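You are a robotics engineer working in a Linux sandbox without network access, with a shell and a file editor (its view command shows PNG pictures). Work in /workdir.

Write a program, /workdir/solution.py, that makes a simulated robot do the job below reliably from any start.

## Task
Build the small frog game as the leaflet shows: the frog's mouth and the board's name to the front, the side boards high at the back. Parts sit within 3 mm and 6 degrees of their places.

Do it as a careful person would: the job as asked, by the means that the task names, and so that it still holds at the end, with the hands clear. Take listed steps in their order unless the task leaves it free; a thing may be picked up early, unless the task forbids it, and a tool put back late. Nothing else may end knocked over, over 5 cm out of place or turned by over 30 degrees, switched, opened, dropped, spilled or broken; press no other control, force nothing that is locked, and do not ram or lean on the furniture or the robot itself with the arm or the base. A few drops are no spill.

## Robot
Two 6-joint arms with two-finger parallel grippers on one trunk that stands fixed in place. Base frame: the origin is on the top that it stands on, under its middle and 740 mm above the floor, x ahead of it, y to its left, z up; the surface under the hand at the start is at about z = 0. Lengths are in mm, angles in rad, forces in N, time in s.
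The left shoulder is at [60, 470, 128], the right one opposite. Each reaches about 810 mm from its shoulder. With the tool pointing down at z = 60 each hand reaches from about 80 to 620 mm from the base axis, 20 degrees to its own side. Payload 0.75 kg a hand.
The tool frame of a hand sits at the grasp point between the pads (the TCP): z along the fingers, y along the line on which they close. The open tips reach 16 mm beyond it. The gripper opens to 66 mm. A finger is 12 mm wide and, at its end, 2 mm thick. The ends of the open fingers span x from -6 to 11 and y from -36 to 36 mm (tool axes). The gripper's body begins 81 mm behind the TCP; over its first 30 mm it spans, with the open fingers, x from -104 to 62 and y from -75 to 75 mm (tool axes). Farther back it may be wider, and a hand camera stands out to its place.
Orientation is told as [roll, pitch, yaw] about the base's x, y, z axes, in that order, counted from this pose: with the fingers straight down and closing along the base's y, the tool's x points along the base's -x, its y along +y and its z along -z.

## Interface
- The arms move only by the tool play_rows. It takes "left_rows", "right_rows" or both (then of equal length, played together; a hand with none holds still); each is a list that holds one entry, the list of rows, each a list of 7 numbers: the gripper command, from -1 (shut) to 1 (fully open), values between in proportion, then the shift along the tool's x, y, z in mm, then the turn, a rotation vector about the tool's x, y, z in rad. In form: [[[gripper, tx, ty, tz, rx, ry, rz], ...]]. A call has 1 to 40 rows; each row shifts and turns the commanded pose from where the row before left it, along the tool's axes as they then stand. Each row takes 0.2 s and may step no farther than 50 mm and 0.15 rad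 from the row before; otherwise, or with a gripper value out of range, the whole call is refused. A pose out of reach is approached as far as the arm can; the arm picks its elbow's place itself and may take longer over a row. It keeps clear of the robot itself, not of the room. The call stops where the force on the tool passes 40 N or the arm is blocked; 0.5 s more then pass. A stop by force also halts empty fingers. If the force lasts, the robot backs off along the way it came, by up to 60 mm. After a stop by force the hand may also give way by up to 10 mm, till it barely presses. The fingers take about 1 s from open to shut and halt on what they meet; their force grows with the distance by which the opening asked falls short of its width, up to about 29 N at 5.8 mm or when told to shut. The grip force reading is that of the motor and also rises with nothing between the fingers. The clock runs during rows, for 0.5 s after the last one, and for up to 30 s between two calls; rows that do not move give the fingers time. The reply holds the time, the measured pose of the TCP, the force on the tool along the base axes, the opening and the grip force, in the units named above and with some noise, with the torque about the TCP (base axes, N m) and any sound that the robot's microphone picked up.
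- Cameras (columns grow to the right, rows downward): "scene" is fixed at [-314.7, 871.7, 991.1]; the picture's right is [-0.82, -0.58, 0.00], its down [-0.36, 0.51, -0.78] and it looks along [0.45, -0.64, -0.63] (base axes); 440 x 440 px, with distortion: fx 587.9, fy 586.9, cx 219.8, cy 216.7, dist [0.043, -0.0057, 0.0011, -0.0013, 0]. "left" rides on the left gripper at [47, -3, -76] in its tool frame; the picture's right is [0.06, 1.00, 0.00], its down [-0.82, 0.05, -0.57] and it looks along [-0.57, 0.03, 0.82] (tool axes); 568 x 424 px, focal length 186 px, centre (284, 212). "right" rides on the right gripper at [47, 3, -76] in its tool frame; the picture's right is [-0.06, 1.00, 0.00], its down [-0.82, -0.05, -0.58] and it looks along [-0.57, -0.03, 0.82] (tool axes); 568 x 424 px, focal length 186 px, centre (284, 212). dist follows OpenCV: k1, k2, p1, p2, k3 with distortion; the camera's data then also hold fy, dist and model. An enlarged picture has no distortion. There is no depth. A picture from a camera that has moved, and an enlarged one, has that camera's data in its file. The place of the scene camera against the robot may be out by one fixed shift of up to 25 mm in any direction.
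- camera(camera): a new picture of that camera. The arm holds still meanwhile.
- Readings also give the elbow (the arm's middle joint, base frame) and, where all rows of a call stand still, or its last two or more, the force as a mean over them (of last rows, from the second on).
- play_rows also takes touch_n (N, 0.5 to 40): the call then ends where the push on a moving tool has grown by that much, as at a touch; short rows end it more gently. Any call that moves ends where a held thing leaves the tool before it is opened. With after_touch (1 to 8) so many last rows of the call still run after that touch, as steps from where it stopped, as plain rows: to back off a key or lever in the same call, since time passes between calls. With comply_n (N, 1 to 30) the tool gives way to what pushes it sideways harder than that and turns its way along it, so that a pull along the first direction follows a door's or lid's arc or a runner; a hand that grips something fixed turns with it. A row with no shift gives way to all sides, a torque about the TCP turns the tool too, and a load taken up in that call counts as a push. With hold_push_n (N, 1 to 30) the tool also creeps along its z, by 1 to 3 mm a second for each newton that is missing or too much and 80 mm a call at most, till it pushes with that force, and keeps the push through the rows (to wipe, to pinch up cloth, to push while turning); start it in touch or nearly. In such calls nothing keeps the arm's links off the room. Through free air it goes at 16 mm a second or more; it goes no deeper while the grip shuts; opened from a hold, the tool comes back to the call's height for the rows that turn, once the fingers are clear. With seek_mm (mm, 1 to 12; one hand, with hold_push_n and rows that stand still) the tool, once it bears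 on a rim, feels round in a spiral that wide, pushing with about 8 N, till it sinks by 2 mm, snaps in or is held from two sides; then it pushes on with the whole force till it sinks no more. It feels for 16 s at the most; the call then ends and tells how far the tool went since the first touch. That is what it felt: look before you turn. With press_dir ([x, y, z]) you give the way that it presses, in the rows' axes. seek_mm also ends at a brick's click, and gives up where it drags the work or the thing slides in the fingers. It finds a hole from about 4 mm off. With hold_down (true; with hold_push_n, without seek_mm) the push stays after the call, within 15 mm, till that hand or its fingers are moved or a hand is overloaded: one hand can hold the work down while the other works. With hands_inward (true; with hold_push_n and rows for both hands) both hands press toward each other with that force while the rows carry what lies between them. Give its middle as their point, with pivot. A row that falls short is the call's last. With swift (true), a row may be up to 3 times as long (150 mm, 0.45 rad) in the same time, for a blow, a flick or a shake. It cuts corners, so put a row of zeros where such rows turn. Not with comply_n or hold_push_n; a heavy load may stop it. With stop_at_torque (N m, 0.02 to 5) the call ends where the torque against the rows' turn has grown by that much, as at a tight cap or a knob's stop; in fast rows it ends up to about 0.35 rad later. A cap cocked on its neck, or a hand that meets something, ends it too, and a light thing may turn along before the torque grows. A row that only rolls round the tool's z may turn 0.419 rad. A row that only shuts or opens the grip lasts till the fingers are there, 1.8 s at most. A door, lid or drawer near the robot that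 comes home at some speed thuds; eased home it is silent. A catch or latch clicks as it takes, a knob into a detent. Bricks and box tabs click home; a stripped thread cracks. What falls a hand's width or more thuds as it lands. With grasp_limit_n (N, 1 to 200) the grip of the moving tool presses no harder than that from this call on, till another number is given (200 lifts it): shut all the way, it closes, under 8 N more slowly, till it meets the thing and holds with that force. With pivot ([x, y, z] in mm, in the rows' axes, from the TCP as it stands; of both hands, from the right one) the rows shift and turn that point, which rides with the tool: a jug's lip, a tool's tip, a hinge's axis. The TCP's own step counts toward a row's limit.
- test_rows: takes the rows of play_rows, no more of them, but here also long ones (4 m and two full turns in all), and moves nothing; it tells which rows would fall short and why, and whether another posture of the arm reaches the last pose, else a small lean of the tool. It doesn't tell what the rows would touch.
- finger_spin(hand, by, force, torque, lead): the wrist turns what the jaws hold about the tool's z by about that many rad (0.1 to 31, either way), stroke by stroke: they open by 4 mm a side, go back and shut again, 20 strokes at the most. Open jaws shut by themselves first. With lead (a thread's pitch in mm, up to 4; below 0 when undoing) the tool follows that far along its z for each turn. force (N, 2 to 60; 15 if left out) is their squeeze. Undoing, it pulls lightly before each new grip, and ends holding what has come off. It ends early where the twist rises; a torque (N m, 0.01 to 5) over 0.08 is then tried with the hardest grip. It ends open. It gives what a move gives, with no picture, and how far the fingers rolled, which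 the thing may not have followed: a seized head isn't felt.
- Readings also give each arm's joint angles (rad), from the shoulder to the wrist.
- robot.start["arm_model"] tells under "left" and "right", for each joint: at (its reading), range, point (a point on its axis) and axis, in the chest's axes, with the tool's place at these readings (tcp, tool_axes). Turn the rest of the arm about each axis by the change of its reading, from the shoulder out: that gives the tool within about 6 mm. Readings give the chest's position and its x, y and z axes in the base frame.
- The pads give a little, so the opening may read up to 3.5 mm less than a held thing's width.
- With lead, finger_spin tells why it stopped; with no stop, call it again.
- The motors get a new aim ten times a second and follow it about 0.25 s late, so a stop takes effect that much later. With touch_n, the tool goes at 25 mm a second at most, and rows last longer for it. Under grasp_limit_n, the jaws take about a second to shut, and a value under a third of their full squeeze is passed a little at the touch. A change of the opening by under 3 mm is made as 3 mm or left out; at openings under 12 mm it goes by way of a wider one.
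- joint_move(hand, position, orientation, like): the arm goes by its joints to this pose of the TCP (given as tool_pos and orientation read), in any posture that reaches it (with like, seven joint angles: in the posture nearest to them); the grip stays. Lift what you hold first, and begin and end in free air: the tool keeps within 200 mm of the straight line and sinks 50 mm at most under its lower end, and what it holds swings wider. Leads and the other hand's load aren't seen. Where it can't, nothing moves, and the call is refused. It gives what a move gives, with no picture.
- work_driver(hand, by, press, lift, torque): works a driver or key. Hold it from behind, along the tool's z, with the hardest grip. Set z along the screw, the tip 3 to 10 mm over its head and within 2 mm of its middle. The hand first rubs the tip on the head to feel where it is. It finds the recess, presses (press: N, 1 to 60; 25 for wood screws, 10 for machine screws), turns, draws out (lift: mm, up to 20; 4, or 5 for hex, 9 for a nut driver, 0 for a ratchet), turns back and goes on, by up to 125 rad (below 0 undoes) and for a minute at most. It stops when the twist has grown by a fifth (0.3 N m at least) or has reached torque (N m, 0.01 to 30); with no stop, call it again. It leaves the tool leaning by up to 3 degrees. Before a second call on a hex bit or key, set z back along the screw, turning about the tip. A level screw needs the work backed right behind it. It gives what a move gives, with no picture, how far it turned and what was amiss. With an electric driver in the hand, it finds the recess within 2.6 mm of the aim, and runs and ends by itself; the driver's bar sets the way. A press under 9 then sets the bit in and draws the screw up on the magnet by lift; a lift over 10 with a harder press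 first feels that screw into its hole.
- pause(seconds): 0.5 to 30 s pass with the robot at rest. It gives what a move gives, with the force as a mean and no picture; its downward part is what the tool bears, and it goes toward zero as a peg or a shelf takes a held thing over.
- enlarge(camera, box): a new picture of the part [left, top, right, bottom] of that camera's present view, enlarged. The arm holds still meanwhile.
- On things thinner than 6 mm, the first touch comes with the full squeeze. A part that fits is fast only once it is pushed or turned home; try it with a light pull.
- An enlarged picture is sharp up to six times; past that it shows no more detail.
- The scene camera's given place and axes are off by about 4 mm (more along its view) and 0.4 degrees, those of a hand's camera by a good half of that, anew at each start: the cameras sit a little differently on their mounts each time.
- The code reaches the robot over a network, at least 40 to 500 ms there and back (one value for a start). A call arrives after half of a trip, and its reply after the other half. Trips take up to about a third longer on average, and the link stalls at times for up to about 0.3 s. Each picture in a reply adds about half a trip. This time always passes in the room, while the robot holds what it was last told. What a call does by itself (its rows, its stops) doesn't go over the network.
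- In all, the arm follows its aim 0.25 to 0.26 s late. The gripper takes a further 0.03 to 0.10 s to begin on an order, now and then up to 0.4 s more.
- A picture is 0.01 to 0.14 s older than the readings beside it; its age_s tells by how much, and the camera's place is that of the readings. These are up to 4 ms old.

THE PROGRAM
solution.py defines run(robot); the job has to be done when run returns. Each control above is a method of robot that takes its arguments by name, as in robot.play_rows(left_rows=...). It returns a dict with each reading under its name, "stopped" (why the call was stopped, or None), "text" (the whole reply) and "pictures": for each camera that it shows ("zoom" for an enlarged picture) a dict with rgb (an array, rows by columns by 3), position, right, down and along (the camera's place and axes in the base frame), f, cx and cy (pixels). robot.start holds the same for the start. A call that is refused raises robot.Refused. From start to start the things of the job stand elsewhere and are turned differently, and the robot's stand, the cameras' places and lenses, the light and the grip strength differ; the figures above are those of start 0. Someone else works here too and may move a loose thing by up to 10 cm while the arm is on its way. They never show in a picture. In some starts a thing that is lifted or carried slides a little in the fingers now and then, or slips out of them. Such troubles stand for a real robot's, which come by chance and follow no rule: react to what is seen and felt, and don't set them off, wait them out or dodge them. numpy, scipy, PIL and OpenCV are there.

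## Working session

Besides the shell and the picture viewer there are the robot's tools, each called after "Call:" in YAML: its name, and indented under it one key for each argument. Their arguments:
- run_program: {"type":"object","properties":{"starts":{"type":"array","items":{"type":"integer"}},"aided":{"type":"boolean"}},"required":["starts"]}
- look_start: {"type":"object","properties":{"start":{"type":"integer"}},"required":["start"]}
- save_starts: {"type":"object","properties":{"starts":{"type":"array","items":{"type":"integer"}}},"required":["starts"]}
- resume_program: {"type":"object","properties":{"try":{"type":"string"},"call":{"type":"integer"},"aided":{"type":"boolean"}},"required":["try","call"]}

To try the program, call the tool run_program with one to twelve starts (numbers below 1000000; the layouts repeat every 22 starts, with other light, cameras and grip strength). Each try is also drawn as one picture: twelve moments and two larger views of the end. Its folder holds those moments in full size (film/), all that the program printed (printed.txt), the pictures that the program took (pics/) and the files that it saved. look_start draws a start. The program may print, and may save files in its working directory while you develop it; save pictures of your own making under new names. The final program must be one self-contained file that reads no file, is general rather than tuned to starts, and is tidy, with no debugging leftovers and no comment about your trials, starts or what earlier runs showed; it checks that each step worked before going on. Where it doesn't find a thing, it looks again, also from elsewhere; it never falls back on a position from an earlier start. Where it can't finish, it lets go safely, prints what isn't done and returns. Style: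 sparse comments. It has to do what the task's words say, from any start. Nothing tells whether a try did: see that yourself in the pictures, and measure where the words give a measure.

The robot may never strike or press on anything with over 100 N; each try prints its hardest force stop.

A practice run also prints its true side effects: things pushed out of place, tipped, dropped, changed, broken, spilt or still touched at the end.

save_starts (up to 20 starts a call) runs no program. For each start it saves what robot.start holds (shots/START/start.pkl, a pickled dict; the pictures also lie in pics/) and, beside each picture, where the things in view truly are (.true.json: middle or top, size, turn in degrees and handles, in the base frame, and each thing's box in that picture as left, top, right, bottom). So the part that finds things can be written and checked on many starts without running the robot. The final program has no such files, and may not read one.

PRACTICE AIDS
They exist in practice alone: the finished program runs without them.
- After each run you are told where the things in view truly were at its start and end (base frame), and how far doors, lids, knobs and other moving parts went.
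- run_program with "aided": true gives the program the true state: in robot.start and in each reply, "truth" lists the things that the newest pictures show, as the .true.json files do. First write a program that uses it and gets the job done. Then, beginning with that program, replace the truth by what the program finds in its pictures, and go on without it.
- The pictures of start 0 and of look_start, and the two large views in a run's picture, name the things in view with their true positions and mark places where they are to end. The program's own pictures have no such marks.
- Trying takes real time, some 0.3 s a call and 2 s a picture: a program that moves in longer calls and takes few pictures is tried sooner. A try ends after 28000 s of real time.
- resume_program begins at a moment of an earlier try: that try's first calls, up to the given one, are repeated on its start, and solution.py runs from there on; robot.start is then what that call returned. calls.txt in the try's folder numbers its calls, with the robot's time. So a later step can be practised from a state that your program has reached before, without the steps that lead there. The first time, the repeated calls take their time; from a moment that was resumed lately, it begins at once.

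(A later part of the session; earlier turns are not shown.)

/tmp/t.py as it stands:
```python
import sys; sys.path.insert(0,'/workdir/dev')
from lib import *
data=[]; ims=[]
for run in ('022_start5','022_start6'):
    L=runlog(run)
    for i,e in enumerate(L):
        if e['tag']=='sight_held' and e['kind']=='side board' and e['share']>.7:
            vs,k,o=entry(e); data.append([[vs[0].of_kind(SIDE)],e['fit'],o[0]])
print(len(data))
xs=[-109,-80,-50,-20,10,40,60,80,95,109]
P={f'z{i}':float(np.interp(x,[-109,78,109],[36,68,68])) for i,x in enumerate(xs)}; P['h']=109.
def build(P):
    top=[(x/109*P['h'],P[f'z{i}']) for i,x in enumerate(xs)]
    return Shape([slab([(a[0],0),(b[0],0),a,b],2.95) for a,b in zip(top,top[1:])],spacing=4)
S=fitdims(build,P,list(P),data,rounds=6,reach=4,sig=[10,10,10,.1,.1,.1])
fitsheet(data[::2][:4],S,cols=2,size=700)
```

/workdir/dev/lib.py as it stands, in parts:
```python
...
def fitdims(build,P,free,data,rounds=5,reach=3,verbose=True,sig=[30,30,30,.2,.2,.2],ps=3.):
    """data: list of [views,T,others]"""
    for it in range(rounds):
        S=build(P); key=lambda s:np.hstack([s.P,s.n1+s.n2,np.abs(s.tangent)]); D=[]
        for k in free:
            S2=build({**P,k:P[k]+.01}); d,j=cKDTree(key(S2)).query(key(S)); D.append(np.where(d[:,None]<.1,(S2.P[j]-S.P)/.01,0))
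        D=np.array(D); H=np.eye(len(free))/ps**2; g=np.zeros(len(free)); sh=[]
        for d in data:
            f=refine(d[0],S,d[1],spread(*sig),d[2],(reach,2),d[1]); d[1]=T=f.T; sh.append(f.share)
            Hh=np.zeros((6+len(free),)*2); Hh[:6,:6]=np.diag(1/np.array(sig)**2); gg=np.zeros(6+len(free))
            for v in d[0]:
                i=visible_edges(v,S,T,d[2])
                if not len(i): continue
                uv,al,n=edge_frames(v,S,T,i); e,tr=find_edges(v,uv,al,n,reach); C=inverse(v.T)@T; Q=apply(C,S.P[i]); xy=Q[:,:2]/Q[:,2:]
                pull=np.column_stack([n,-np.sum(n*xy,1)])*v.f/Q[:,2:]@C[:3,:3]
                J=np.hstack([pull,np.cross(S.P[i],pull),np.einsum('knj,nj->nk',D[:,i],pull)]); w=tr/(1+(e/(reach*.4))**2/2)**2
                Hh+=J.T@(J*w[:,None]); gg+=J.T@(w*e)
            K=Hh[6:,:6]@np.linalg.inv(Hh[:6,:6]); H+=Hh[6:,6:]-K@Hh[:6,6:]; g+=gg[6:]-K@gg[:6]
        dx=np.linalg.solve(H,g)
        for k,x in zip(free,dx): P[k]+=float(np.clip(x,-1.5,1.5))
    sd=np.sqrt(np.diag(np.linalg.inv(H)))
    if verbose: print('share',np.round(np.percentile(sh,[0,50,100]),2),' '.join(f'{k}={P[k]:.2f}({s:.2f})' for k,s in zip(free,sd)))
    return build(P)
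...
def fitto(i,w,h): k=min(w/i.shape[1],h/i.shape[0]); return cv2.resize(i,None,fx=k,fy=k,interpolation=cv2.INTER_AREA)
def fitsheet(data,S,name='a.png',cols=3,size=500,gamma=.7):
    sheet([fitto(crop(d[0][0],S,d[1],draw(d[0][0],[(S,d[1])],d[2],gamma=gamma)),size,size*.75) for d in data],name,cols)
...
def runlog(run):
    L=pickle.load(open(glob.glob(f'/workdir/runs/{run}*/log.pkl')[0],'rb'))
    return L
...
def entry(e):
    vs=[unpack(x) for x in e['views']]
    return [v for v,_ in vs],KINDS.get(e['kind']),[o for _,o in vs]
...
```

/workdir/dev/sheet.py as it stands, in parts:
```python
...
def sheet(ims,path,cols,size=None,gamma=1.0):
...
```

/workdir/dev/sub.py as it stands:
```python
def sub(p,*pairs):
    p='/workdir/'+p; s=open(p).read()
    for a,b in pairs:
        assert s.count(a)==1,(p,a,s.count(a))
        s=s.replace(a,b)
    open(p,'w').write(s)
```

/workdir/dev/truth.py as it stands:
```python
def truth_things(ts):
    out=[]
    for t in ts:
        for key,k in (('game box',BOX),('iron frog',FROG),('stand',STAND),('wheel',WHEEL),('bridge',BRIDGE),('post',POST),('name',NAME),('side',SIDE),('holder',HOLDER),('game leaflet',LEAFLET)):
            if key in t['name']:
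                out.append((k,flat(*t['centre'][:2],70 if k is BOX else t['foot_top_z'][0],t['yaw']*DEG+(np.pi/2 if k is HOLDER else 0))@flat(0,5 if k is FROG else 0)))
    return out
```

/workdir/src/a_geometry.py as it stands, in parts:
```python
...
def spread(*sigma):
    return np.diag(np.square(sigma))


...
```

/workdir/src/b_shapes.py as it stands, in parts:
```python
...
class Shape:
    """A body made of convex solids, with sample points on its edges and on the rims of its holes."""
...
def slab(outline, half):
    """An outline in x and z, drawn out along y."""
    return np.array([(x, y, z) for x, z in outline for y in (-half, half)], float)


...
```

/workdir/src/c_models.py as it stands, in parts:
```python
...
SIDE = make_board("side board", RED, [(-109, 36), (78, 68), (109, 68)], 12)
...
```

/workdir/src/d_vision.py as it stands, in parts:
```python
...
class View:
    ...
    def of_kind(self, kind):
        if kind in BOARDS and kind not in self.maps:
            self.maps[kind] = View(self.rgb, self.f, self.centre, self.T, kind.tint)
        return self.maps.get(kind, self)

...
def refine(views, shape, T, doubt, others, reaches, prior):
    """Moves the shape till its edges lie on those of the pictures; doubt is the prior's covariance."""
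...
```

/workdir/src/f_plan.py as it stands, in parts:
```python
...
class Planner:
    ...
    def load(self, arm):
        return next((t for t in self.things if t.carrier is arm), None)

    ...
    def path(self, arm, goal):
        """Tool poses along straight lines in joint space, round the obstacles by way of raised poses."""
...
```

```bash
cd /workdir && awk -F'[][]' '$2>859' runs/022_start14/log.txt | grep -v "settle\|travel" | cut -c1-170 | awk '/sight_box/ {if ($0 ~ /vs truth \[ *[34]\.[0-9] +-[234]\./) next} {print}' | head -120
```

```text
[862]  grip left 0 -> 5.2
[870]   #265 sight_held name board share 0.87 n 237 moved [-1.5  1.3 -0.1] [ 0.9 -0.1 -0. ] | vs truth [-3.8  2.2 -0.2] [   0.    -1.4 -179.4]
[870] TROUBLE the name board has shifted in the hand t 1717
[873]  grip right 66.0 -> 65.8
[873] PLAN name board left from [199.9  69.4 173.4] to [203.6  68.9  70. ] tilt 15 cost 3.1  t 1724
[878]   #266 sight_box box share 0.98 n 55 moved [-0.1  0.2  0. ] [-0.   0.   0.1] | vs truth [ 4. -3.  0.] [-0.   0.   0.6]
[881]   #268 sight_held name board share 0.87 n 242 moved [0.4 2.6 0.3] [ 1.4 -0.1 -0.1] | vs truth [ 4.5 -1.8  1.2] [ 1.7 -0.2 -0. ]
[885]   #270 sight_held name board share 0.85 n 260 moved [ 0.2 -0.  -0.1] [-0.1 -0.1  0. ] | vs truth [ 4.4 -2.6  0.8] [ 0.1 -0.3  0.6]
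[889]   lower 63 at [-1.4  0.4 62.2] [ 0.1  0.3 -0. ] F [ 0.3 -3.7  1. ] w 5.2
[890]   lower 51 at [-0.1  0.6 49. ] [0.2 0.  0. ] F [ 1.1 -2.8  0.5] w 5.2
[891]   lower 39 at [-0.4  0.4 40.4] [0.1 0.1 0.2] F [-0.3 -2.1  1.2] w 5.2
[892]   lower 27 at [ 0.   0.6 27. ] [0.1 0.1 0.2] F [ 0.2 -0.9  0.6] w 5.2
[893]   lower 15 at [ 0.4  1.  12. ] [0.1 0.1 0.1] F [ 0.5 -4.1  1.4] w 5.2
[894]   lower 3 at [0.4 0.9 5. ] [ 0.   0.2 -0. ] F [ 0.1 -1.   0.4] w 5.2
[895]   lower -4 at [-0.2  0.7  0.4] [-0.1  0.5  0. ] F [ 1.5 -4.9 11.5] w 5.2
[897]  grip left 18 -> 18.2
[899]   #271 sight_box box share 0.00 n 0 moved [0. 0. 0.] [0. 0. 0.] 
[902]   #272 sight_box box share 1.00 n 226 moved [-0.   0.4  0.5] [-0.  -0.3  0. ] | vs truth [ 4.  -3.   0.5] [-0.  -0.3  0.5]
[903]   #273 inspect name board share 1.00 n 192 moved [ 2.  -0.2  0.2] [ 0.5 -0.1  0.2] | vs truth [ 4.2 -2.8  0.2] [ 0.5 -0.1  0.7]
[905]   #274 sight_box box share 0.83 n 287 moved [0.2 1.9 1.1] [-0.6  0.2  0. ] | vs truth [ 4.2 -1.4  1.1] [-0.6  0.2  0.5]
[906]   #275 inspect name board share 0.99 n 191 moved [ 1.  -3.8  0.8] [-1.1 -0.6  0.4] | vs truth [ 3.3 -6.5  0.8] [-1.1 -0.6  0.9]
[906] TROUBLE the name board doesn't sit right t 1796
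[908]  grip left 30.2 -> 30.2
[910]  grip right 66.0 -> 65.8
[910] PLAN name board left from [204.1  71.   70.2] to [203.2  69.1  70. ] tilt 15 cost 6.4  t 1802
[913]   #277 sight_standing name board share 1.00 n 126 moved [ 5.4  0.2 -0.1] [0.5 0.  0. ] | vs truth [-1.3 -3.3  0.1] [   0.2   -0.1 -179.3]
[919]  grip left 0 -> 5.2
[921] STOP stopped in row 25 (left hand): the held thing left the tool; the commanded pose is now the measured one [202.5, 46.3, 255.6] [282.0, -480.6, 274.5] 0.0 65.8
[921] TROUBLE stopped in row 25 (left hand): the held thing left the tool; the commanded pose is now the measured one t 1825
[923]  grip left 66.0 -> 65.5
[925]  grip right 66.0 -> 65.8
[925] SCAN [272.2  69.6 188. ] ['name board']
[927]   #278 tile left [250.6  96.1 380.3] [('green name board', [177.0, 25.0, 68.0], -179.0, 89), ('brass paddle wheel', [410.0, 60.0, 103.0], -81.0, 9)]
[929]   #279 tile left [146.5  44.3 312.5] [('green name board', [177.0, 25.0, 68.0], -179.0, 89), ('brass paddle wheel', [410.0, 60.0, 103.0], -81.0, 9)]
[931]   #280 tile left [325.4 147.6 383.5] [('green name board', [177.0, 25.0, 68.0], -179.0, 89), ('brass paddle wheel', [410.0, 60.0, 103.0], -81.0, 9)]
[931]     lead frog share 0.77 n 201 fill 0.86 [339.8  52.2  70.3] | vs truth [ 4.2 -5.4  0.3] [ 0.3 -0.   0.8]
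[933]   #281 tile left [187.2  34.9 308.4] [('green name board', [177.0, 25.0, 68.0], -179.0, 89), ('brass paddle wheel', [410.0, 60.0, 103.0], -81.0, 9)]
[936]   #282 tile right [156.  -96.8 312. ] [('green name board', [177.0, 25.0, 68.0], -179.0, 89), ('brass paddle wheel', [410.0, 60.0, 103.0], -81.0, 9)]
[938]   #283 tile right [ 184.3 -118.1  389.7] [('green name board', [177.0, 25.0, 68.0], -179.0, 89), ('brass paddle wheel', [410.0, 60.0, 103.0], -81.0, 9)]
[938]     lead name board share 0.73 n 51 fill 0.36 [ 228.  -190.    69.9] | vs truth [-47.2 215.8  23.9] [ -0.1   0.  -85.7]
[940]   #284 tile right [185.2  18.4 392.9] [('green name board', [177.0, 25.0, 68.0], -179.0, 89), ('brass paddle wheel', [410.0, 60.0, 103.0], -81.0, 9)]
[942]   #285 tile right [ 266.5 -113.9  388.3] [('green name board', [177.0, 25.0, 68.0], -179.0, 89), ('brass paddle wheel', [410.0, 60.0, 103.0], -81.0, 9)]
[942]     lead frog share 0.52 n 233 fill 0.88 [338.7  51.1  70.4] | vs truth [ 3.3 -4.2  0.4] [-0.   0.3 -4.8]
[945]   #286 tile left [140.2  22.6 334.1] [('green name board', [177.0, 25.0, 68.0], -179.0, 89), ('brass paddle wheel', [410.0, 60.0, 103.0], -81.0, 9)]
[947]   #287 tile left [300.5 205.  316.1] [('green name board', [177.0, 25.0, 68.0], -179.0, 89), ('brass paddle wheel', [410.0, 60.0, 103.0], -81.0, 9)]
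[949]   #288 tile left [443.9  82.6 307. ] [('green name board', [177.0, 25.0, 68.0], -179.0, 89), ('brass paddle wheel', [410.0, 60.0, 103.0], -81.0, 9)]
[951]   #289 tile left [299.3 265.5 316.4] [('green name board', [177.0, 25.0, 68.0], -179.0, 89), ('brass paddle wheel', [410.0, 60.0, 103.0], -81.0, 9)]
[953]   #290 tile left [457.7 205.4 304.2] [('green name board', [177.0, 25.0, 68.0], -179.0, 89), ('brass paddle wheel', [410.0, 60.0, 103.0], -81.0, 9)]
[956]   #291 tile right [434.8 -77.2 308.3] [('green name board', [177.0, 25.0, 68.0], -179.0, 89), ('brass paddle wheel', [410.0, 60.0, 103.0], -81.0, 9)]
[958]   #292 tile left [331.2 312.5 312.7] [('green name board', [177.0, 25.0, 68.0], -179.0, 89), ('brass paddle wheel', [410.0, 60.0, 103.0], -81.0, 9)]
[958]     lead name board share 0.69 n 77 fill 0.05 [374.7 220.9  70. ] | vs truth [-201.1 -192.4   24. ] [-0.  -0.   8.7]
[960]   #293 tile right [ 215.5 -182.6  323.4] [('green name board', [177.0, 25.0, 68.0], -179.0, 89), ('brass paddle wheel', [410.0, 60.0, 103.0], -81.0, 9)]
[960]     lead name board share 0.60 n 70 fill 0.36 [211.6  -7.7   5.8] | vs truth [-34.   33.3 -40.2] [ -0.1  -0.  -78.2]
[962]   #294 tile left [ 96.2 262.  314.9] [('green name board', [177.0, 25.0, 68.0], -179.0, 89), ('brass paddle wheel', [410.0, 60.0, 103.0], -81.0, 9)]
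[964]   #295 tile left [391.2 284.9 304.8] [('green name board', [177.0, 25.0, 68.0], -179.0, 89), ('brass paddle wheel', [410.0, 60.0, 103.0], -81.0, 9)]
[966]   #296 tile left [266.2 347.3 318.2] [('green name board', [177.0, 25.0, 68.0], -179.0, 89), ('brass paddle wheel', [410.0, 60.0, 103.0], -81.0, 9)]
[968]   #297 tile left [328.4 343.8 310.4] [('green name board', [177.0, 25.0, 68.0], -179.0, 89), ('brass paddle wheel', [410.0, 60.0, 103.0], -81.0, 9)]
[968]     lead name board share 0.57 n 54 fill 0.63 [324.6 208.4   6.1] | vs truth [-150.8 -180.8  -39.9] [ 0.1 -0.1  8.4]
[971]   #298 tile right [ 262.9 -240.   319. ] [('green name board', [177.0, 25.0, 68.0], -179.0, 89), ('brass paddle wheel', [410.0, 60.0, 103.0], -81.0, 9)]
[973]   #299 tile right [ 458.1 -210.3  315.4] [('green name board', [177.0, 25.0, 68.0], -179.0, 89), ('brass paddle wheel', [410.0, 60.0, 103.0], -81.0, 9)]
[973]     lead name board share 0.54 n 92 fill 0.46 [406.1 -97.5   6. ] | vs truth [-226.9  126.5  -40. ] [ 0.  -0.   8.6]
[973]     lead name board share 0.64 n 98 fill 0.48 [ 377.5 -102.4    6. ] | vs truth [-198.3  130.8  -40. ] [   0.1   -0.1 -171.4]
[975]   #300 tile right [374.2 -65.5 336.7] [('green name board', [177.0, 25.0, 68.0], -179.0, 89), ('brass paddle wheel', [410.0, 60.0, 103.0], -81.0, 9)]
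[977]   #301 tile left [390.2 368.9 311.4] [('green name board', [177.0, 25.0, 68.0], -179.0, 89), ('brass paddle wheel', [410.0, 60.0, 103.0], -81.0, 9)]
[979]   #302 tile right [  32.3 -155.1  326.9] [('green name board', [177.0, 25.0, 68.0], -179.0, 89), ('brass paddle wheel', [410.0, 60.0, 103.0], -81.0, 9)]
[981]   #303 tile left [265.6 437.1 316.5] [('green name board', [177.0, 25.0, 68.0], -179.0, 89), ('brass paddle wheel', [410.0, 60.0, 103.0], -81.0, 9)]
[983]   #304 tile left [447.1 371.2 307.6] [('green name board', [177.0, 25.0, 68.0], -179.0, 89), ('brass paddle wheel', [410.0, 60.0, 103.0], -81.0, 9)]
[985]   #305 tile left [327.5 432.9 318. ] [('green name board', [177.0, 25.0, 68.0], -179.0, 89), ('brass paddle wheel', [410.0, 60.0, 103.0], -81.0, 9)]
[987]   #306 tile left [391.1 433.7 311.4] [('green name board', [177.0, 25.0, 68.0], -179.0, 89), ('brass paddle wheel', [410.0, 60.0, 103.0], -81.0, 9)]
[989]   #307 tile left [ 28.2 339.5 316.2] [('green name board', [177.0, 25.0, 68.0], -179.0, 89), ('brass paddle wheel', [410.0, 60.0, 103.0], -81.0, 9)]
[991]   #308 tile left [196.  441.3 309.5] [('green name board', [177.0, 25.0, 68.0], -179.0, 89), ('brass paddle wheel', [410.0, 60.0, 103.0], -81.0, 9)]
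[993]   #309 tile right [ 552.4 -163.8  289.6] [('green name board', [177.0, 25.0, 68.0], -179.0, 89), ('brass paddle wheel', [410.0, 60.0, 103.0], -81.0, 9)]
[993]     lead frog share 0.59 n 78 fill 0.13 [549.8  -3.9   0.1] | vs truth [ -84.1 -204.1  -69.9] [  0.1   0.1 -16.5]
[995]   #310 tile right [ 438.1 -324.7  324.3] [('green name board', [177.0, 25.0, 68.0], -179.0, 89), ('brass paddle wheel', [410.0, 60.0, 103.0], -81.0, 9)]
[997]   #311 tile right [ 152.3 -363.8  322.7] [('green name board', [177.0, 25.0, 68.0], -179.0, 89), ('brass paddle wheel', [410.0, 60.0, 103.0], -81.0, 9)]
[999]   #312 tile right [ 520.6 -328.2  308.7] [('green name board', [177.0, 25.0, 68.0], -179.0, 89), ('brass paddle wheel', [410.0, 60.0, 103.0], -81.0, 9)]
[1001]   #313 tile right [ 249.8 -389.8  324.1] [('green name board', [177.0, 25.0, 68.0], -179.0, 89), ('brass paddle wheel', [410.0, 60.0, 103.0], -81.0, 9)]
[1003]   #314 tile left [617.7 386.  306.6] [('green name board', [177.0, 25.0, 68.0], -179.0, 89), ('brass paddle wheel', [410.0, 60.0, 103.0], -81.0, 9)]
[1003]     lead frog share 0.52 n 58 fill 0.22 [598.7 305.8   0. ] | vs truth [ 214.2 -300.8  -70. ] [  -0.    -0.  -105.3]
[1005]   #315 tile left [579.3 511.  310.5] [('green name board', [177.0, 25.0, 68.0], -179.0, 89), ('brass paddle wheel', [410.0, 60.0, 103.0], -81.0, 9)]
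[1007]   #316 tile right [ 457.8 -443.7  312. ] [('green name board', [177.0, 25.0, 68.0], -179.0, 89), ('brass paddle wheel', [410.0, 60.0, 103.0], -81.0, 9)]
[1009]   #317 tile right [ 613.3 -507.5  312.3] [('green name board', [177.0, 25.0, 68.0], -179.0, 89), ('brass paddle wheel', [410.0, 60.0, 103.0], -81.0, 9)]
[1009] TROUBLE not found: name board t 2162
[1011]  grip left 66.0 -> 65.5
[1013]  grip right 66.0 -> 65.8
[1015] END [('frog game box', [347.0, 49.0, 44.0], 99.0, 0), ('grooved corner post', [208.0, 171.0, 105.0], -171.0, 0), ('grooved corner post', [254.0, -111.0, 105.0], -1
[1015] left [  -14.     3.    -1.    59.     2.    -1.   316. -1349.  3717.    -0.     2.     1.  -311.    95.  -233.    -1.    -1.     1.    -2.     0.     0.     0.    
[1015] right [   -9.    -2.    -2.    47.   -35.   -18.  -252.  -289. -1904.     5.     2.     1.   128.  -188.    54.    -2.     2.    -1.    -0.     0.     0.     0.   
```

```bash
cd /workdir && python - <<'P'
import sys; sys.path.insert(0,'/workdir/dev')
from sub import sub
sub('dev/lib.py',("f=refine(d[0],S,d[1],spread(*sig),d[2],(reach,2),d[1])","f=refine(d[0],S,d[1],spread(*sig),[d[2]]*len(d[0]),(reach,2),d[1])"))
P
python /tmp/t.py; cat dev/sheet.py
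```

```text
13
share [0.7  0.9  0.98] z0=36.97(0.27) z1=42.26(0.29) z2=47.78(0.31) z3=53.24(0.34) z4=58.62(0.37) z5=64.06(0.41) z6=67.75(0.44) z7=71.38(0.46) z8=71.34(0.46) z9=71.07(0.46) h=117.03(0.66)
import cv2,numpy as np
def sheet(ims,path,cols,size=None,gamma=1.0):
    ims=[np.ascontiguousarray(i) for i in ims]
    if size: ims=[cv2.resize(i,size,interpolation=cv2.INTER_AREA if i.shape[1]>size[0] else cv2.INTER_CUBIC) for i in ims]
    H=max(i.shape[0] for i in ims); W=max(i.shape[1] for i in ims)
    rows=(len(ims)+cols-1)//cols; o=np.zeros((rows*H,cols*W,3),np.uint8)
    for k,i in enumerate(ims): o[k//cols*H:k//cols*H+i.shape[0],k%cols*W:k%cols*W+i.shape[1]]=i
    if gamma!=1: o=(255*(o/255.)**gamma).astype(np.uint8)
    cv2.imwrite('/workdir/pics/'+path,o[:,:,::-1])
```

View /workdir/pics/a.png

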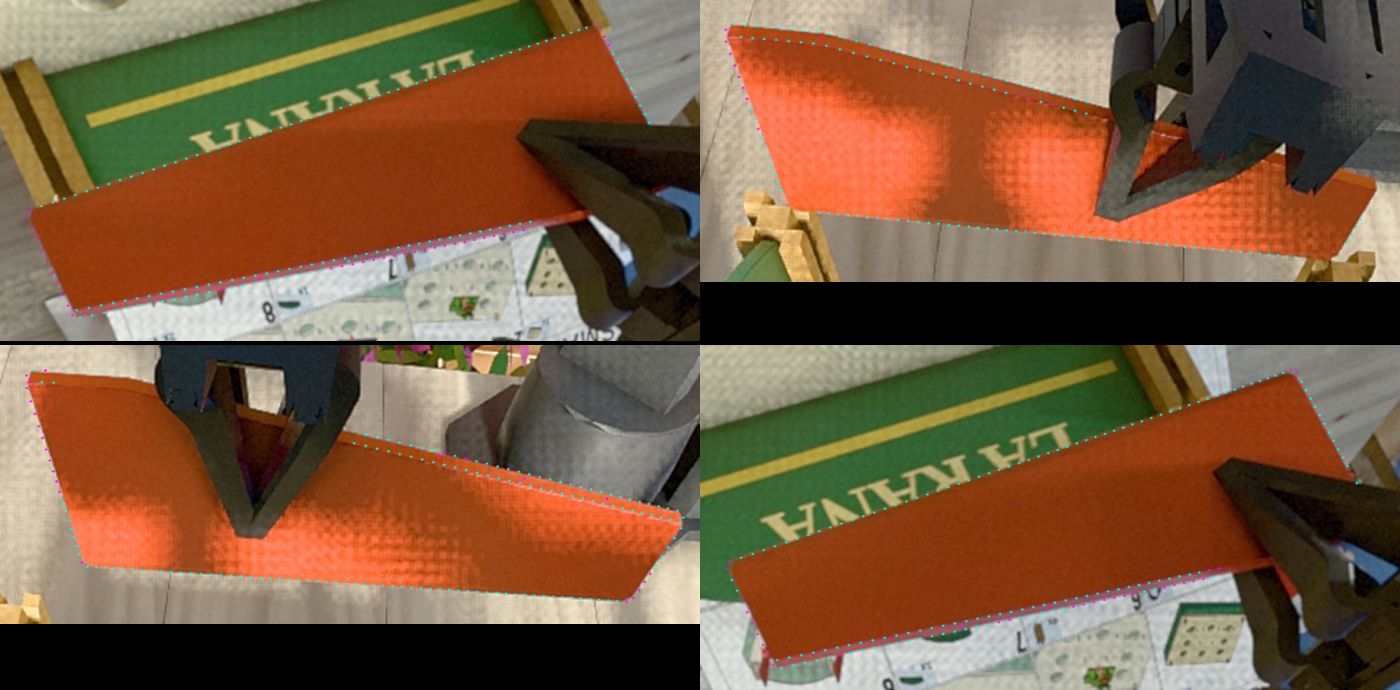

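```bash
cd /workdir && python - <<'P'
import pickle
ALL=pickle.load(open('dev/truth.pkl','rb'))
for t in ALL[0]: print(t)
P
tail -5 runs/022_start14/log.txt | cut -c1-900; cat runs/022_start14/printed.txt | tail -30; ls runs/022_start14 runs/022_start14/film
```

```text
{'name': 'frog game box', 'centre': [247.0, 73.0, 44.0], 'size': [320.0, 270.0, 88.0], 'yaw': -83.0, 'tilt': 0, 'foot_top_z': [0.0, 88.0], 'box': [156, 0, 509, 207]}
{'name': 'grooved corner post', 'centre': [391.0, -274.0, 35.0], 'size': [26.0, 26.0, 70.0], 'yaw': 93.0, 'tilt': 0, 'foot_top_z': [0.0, 70.0], 'box': [65, 173, 125, 197]}
{'name': 'grooved corner post', 'centre': [294.0, -349.0, 35.0], 'size': [26.0, 26.0, 70.0], 'yaw': -101.0, 'tilt': 0, 'foot_top_z': [0.0, 70.0], 'box': [0, 107, 43, 139]}
{'name': 'grooved corner post', 'centre': [347.0, -326.0, 35.0], 'size': [26.0, 26.0, 70.0], 'yaw': 46.0, 'tilt': 0, 'foot_top_z': [0.0, 70.0], 'box': [4, 143, 80, 184]}
{'name': 'grooved corner post', 'centre': [49.0, -306.0, 35.0], 'size': [26.0, 26.0, 70.0], 'yaw': -89.0, 'tilt': 0, 'foot_top_z': [0.0, 70.0]}
{'name': 'green name board', 'centre': [311.0, 398.0, 60.0], 'size': [268.0, 6.0, 108.0], 'yaw': 20.0, 'tilt': 0, 'foot_top_z': [6.0, 114.0], 'box': [500, 37, 568, 217]}
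{'name': 'red side board', 'centre': [328.0, 353.0, 40.0], 'size': [218.0, 6.0, 68.0], 'yaw': 20.0, 'tilt': 0, 'foot_top_z': [6.0, 74.0], 'box': [471, 77, 527, 217]}
{'name': 'red side board', 'centre': [344.0, 308.0, 40.0], 'size': [218.0, 6.0, 68.0], 'yaw': 20.0, 'tilt': 0, 'foot_top_z': [6.0, 74.0], 'box': [438, 91, 483, 211]}
{'name': 'green iron frog', 'centre': [303.0, -185.0, 30.0], 'size': [78.0, 57.0, 60.0], 'yaw': -58.0, 'tilt': 0, 'foot_top_z': [0.0, 60.0], 'box': [104, 100, 180, 158]}
{'name': 'black mill stand', 'centre': [467.0, -374.0, 22.0], 'size': [92.0, 46.0, 43.0], 'yaw': 150.0, 'tilt': 0, 'foot_top_z': [0.0, 43.0]}
{'name': 'brass paddle wheel', 'centre': [477.0, -235.0, 15.0], 'size': [72.0, 30.0, 30.0], 'yaw': -145.0, 'tilt': 0, 'foot_top_z': [0.0, 30.0], 'box': [147, 223, 168, 239]}
{'name': 'black iron bridge', 'centre': [170.0, -218.0, 19.0], 'size': [66.0, 18.0, 39.0], 'yaw': 119.0, 'tilt': 0, 'foot_top_z': [0.0, 39.0], 'box': [36, 0, 70, 27]}
{'name': 'black iron bridge', 'centre': [165.0, -360.0, 19.0], 'size': [66.0, 18.0, 39.0], 'yaw': 20.0, 'tilt': 0, 'foot_top_z': [0.0, 39.0]}
{'name': 'frog game leaflet', 'centre': [591.0, 104.0, 133.0], 'size': [420.0, 193.0, 265.0], 'yaw': -85.0, 'tilt': 0, 'foot_top_z': [0.0, 265.0], 'box': [198, 224, 444, 424]}
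{'name': 'wooden board holder', 'centre': [328.0, 353.0, 10.0], 'size': [124.0, 120.0, 20.0], 'yaw': -70.0, 'tilt': 0, 'foot_top_z': [0.0, 20.0], 'box': [431, 106, 528, 196]}
[1015] END [('frog game box', [347.0, 49.0, 44.0], 99.0, 0), ('grooved corner post', [208.0, 171.0, 105.0], -171.0, 0), ('grooved corner post', [254.0, -111.0, 105.0], -168.0, 0), ('grooved corner post', [486.0, -73.0, 105.0], -171.0, 0), ('grooved corner post', [441.0, 209.0, 105.0], 99.0, 0), ('green name board', [177.0, 25.0, 68.0], -179.0, 89), ('red side board', [362.0, 352.0, 40.0], 2.0, 0), ('red side board', [364.0, 304.0, 40.0], 2.0, 0), ('green iron frog', [340.0, 48.0, 100.0], 99.0, 0), ('black mill stand', [411.0, 59.0, 92.0], -81.0, 0), ('brass paddle wheel', [410.0, 60.0, 103.0], -81.0, 9), ('black iron bridge', [391.0, 149.0, 89.0], -81.0, 0), ('black iron bridge', [421.0, -32.0, 89.0], -81.0, 0), ('wooden board holder', [362.0, 352.0, 10.0], -88.0, 0), ('frog game leaflet', [637.0, 156.0, 133.0], -97.0, 0)]
[1015] left [  -14.     3.    -1.    59.     2.    -1.   316. -1349.  3717.    -0.     2.     1.  -311.    95.  -233.    -1.    -1.     1.    -2.     0.     0.     0.     0.     0.     0.] [[-14.   -4.6  -5.9  22.1   0.5 -15.3]
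 [  3.7  12.2   7.6   2.1   2.1   5.1]]
[1015] right [   -9.    -2.    -2.    47.   -35.   -18.  -252.  -289. -1904.     5.     2.     1.   128.  -188.    54.    -2.     2.    -1.    -0.     0.     0.     0.     0.     0.     0.] [[  8.2   3.9  13.3   1.6 -19.1  21.5]
 [  4.   12.1   8.6   2.5   1.7   6.1]]
the paddle wheel doesn't sit right
the paddle wheel doesn't sit right
the paddle wheel doesn't sit right
the paddle wheel doesn't sit right
the paddle wheel doesn't sit right
the paddle wheel doesn't sit right
the post has shifted in the hand
the name board doesn't sit right
the name board has shifted in the hand
the name board doesn't sit right
the name board has shifted in the hand
the name board doesn't sit right
the name board has shifted in the hand
the name board doesn't sit right
the name board has shifted in the hand
the name board doesn't sit right
the name board has shifted in the hand
the name board doesn't sit right
stopped in row 25 (left hand): the held thing left the tool; the commanded pose is now the measured one
the name board has slipped out of the hand
not found: name board
not in place: 1 x name board, 2 x side board
calls 1015 pics 323 real 3600 cpu 314
runs/022_start14:
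calls.txt
film
film.png
log.pkl
log.txt
pics
printed.txt
solution.py
states.pkl

runs/022_start14/film:
00_0s.png
01_66s.png
02_137s.png
03_229s.png
04_331s.png
05_511s.png
06_711s.png
07_1045s.png
08_1226s.png
09_1514s.png
10_1767s.png
11_2178s.png
```

```bash
cd /workdir && python - <<'P'
import sys; sys.path.insert(0,'/workdir/dev')
from lib import *
ims=[cv2.imread(f'runs/022_start14/film/{n}')[:,:,::-1] for n in ('10_1767s.png','11_2178s.png')]
L=runlog('022_start14')
ims+=[entry(L[i])[0][0].rgb for i in (277,279,281,284)]
sheet([fitto(i,560,420) for i in ims],'a.png',3)
for i in (276,277,278):
    print(i,[(t['name'],t['centre'],t['yaw']) for t in L[i]['truth'] if 'box' in t['name'] or 'name' in t['name']])
P
sed -n '908,926p' runs/022_start14/calls.txt | cut -c1-250; grep -n "^\[91[0-9]\]\|^\[92[01]\]" runs/022_start14/log.txt | cut -c1-200
```

```text
276 [('frog game box', [318.0, 60.0, 44.0], 87.0), ('green name board', [201.0, 67.0, 124.0], 87.0)]
277 [('frog game box', [318.0, 60.0, 44.0], 87.0), ('green name board', [201.0, 67.0, 124.0], 87.0)]
278 [('frog game box', [347.0, 49.0, 44.0], 99.0), ('green name board', [177.0, 25.0, 68.0], -179.0)]
908 1800.0 s play_rows
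909 1801.2 s play_rows
910 1802.2 s play_rows
911 1806.6 s play_rows
912 1806.9 s camera
913 1807.6 s enlarge
914 1808.3 s test_rows
915 1809.7 s play_rows
916 1812.2 s play_rows
917 1813.4 s play_rows
918 1814.7 s play_rows
919 1816.2 s play_rows
920 1819.0 s play_rows
921 1825.3 s play_rows
922 1826.5 s play_rows
923 1828.4 s play_rows
924 1829.6 s play_rows
925 1830.6 s play_rows
926 1832.7 s play_rows
750:[910]  grip right 66.0 -> 65.8
751:[910] PLAN name board left from [204.1  71.   70.2] to [203.2  69.1  70. ] tilt 15 cost 6.4  t 1802
752:[911]  travel left [206.6 105.1 215.3] off [ 4.3 -1.   1.9] [-0.1  0.1 -0.4]
753:[912]   #276 sight_box box share 0.93 n 311 moved [-0.3 -0.6 -0.1] [ 0.1 -0.1  0. ] | vs truth [ 3.8 -3.5 -0.1] [ 0.1 -0.1  0.5]
754:[913]   #277 sight_standing name board share 1.00 n 126 moved [ 5.4  0.2 -0.1] [0.5 0.  0. ] | vs truth [-1.3 -3.3  0.1] [   0.2   -0.1 -179.3]
755:[915]   settle 0.9/2.0
756:[918]   settle 0.5/1.5
757:[919]  grip left 0 -> 5.2
758:[921] STOP stopped in row 25 (left hand): the held thing left the tool; the commanded pose is now the measured one [202.5, 46.3, 255.6] [282.0, -480.6, 274.5] 0.0 65.8
759:[921] TROUBLE stopped in row 25 (left hand): the held thing left the tool; the commanded pose is now the measured one t 1825
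```

View /workdir/pics/a.png

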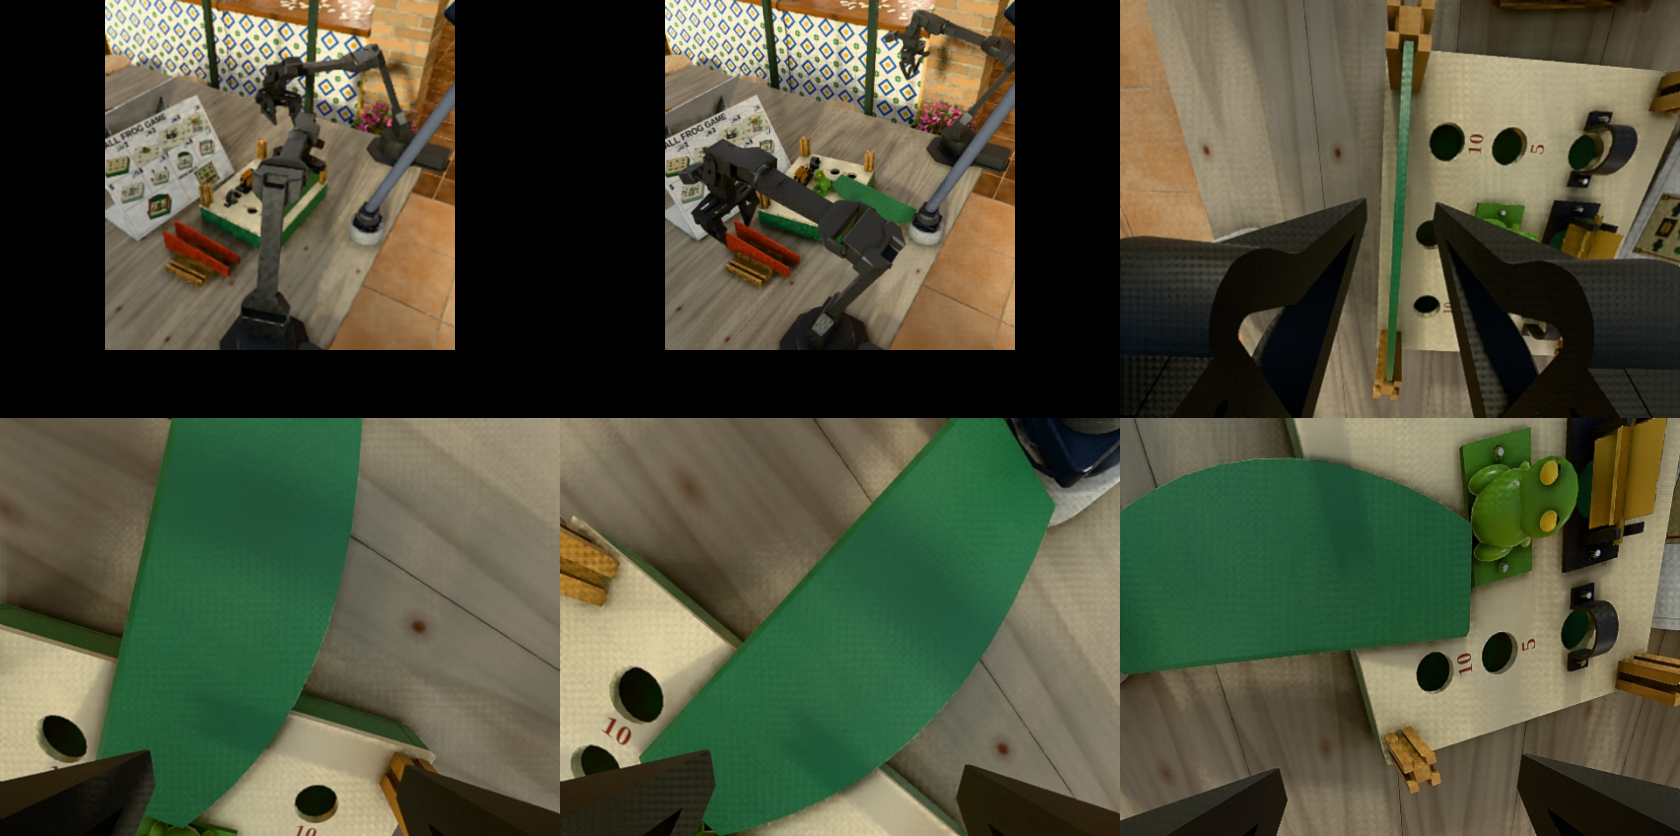

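```bash
cd /workdir && cat > /tmp/t.py <<'P'
import sys; sys.path.insert(0,'/workdir/dev')
from lib import *
data=[]; ims=[]
for run in ('022_start5','022_start6'):
    L=runlog(run)
    for i,e in enumerate(L):
        if e['tag']=='sight_held' and e['kind']=='side board' and e['share']>.7:
            vs,k,o=entry(e); data.append([[vs[0].of_kind(SIDE)],e['fit'],o[0]])
print(len(data))
P=dict(lo=35.,xk=80.,hi=68.,t=2.95,c=0.)
def build(P):
    top=[(-109,P['lo']),((P['xk']-109)/2,(P['lo']+P['hi'])/2+.3+P['c']),(P['xk'],P['hi']),(109,P['hi'])]
    return Shape([slab([(-109,0),(109,0)]+top,P['t'])],spacing=4)
S=fitdims(build,P,['lo','xk','hi','t'],data,rounds=8,reach=3,sig=[10,10,10,.1,.1,.1])
for d in data: print(refine(d[0],S,d[1],spread(10,10,10,.1,.1,.1),[d[2]],(2,),d[1]).share)
fitsheet(data[1::2][:4],S,cols=2,size=800)
P
python /tmp/t.py
```

```text
13
share [0.58 0.91 0.99] lo=35.11(0.21) xk=80.51(0.61) hi=66.98(0.21) t=2.51(0.04)
0.9
0.9718541
0.9471898
0.5845272
0.9863946
0.9621212
0.9496855
0.9206349
0.7315313
0.7721519
0.7721519
0.9068323
0.9068323
```

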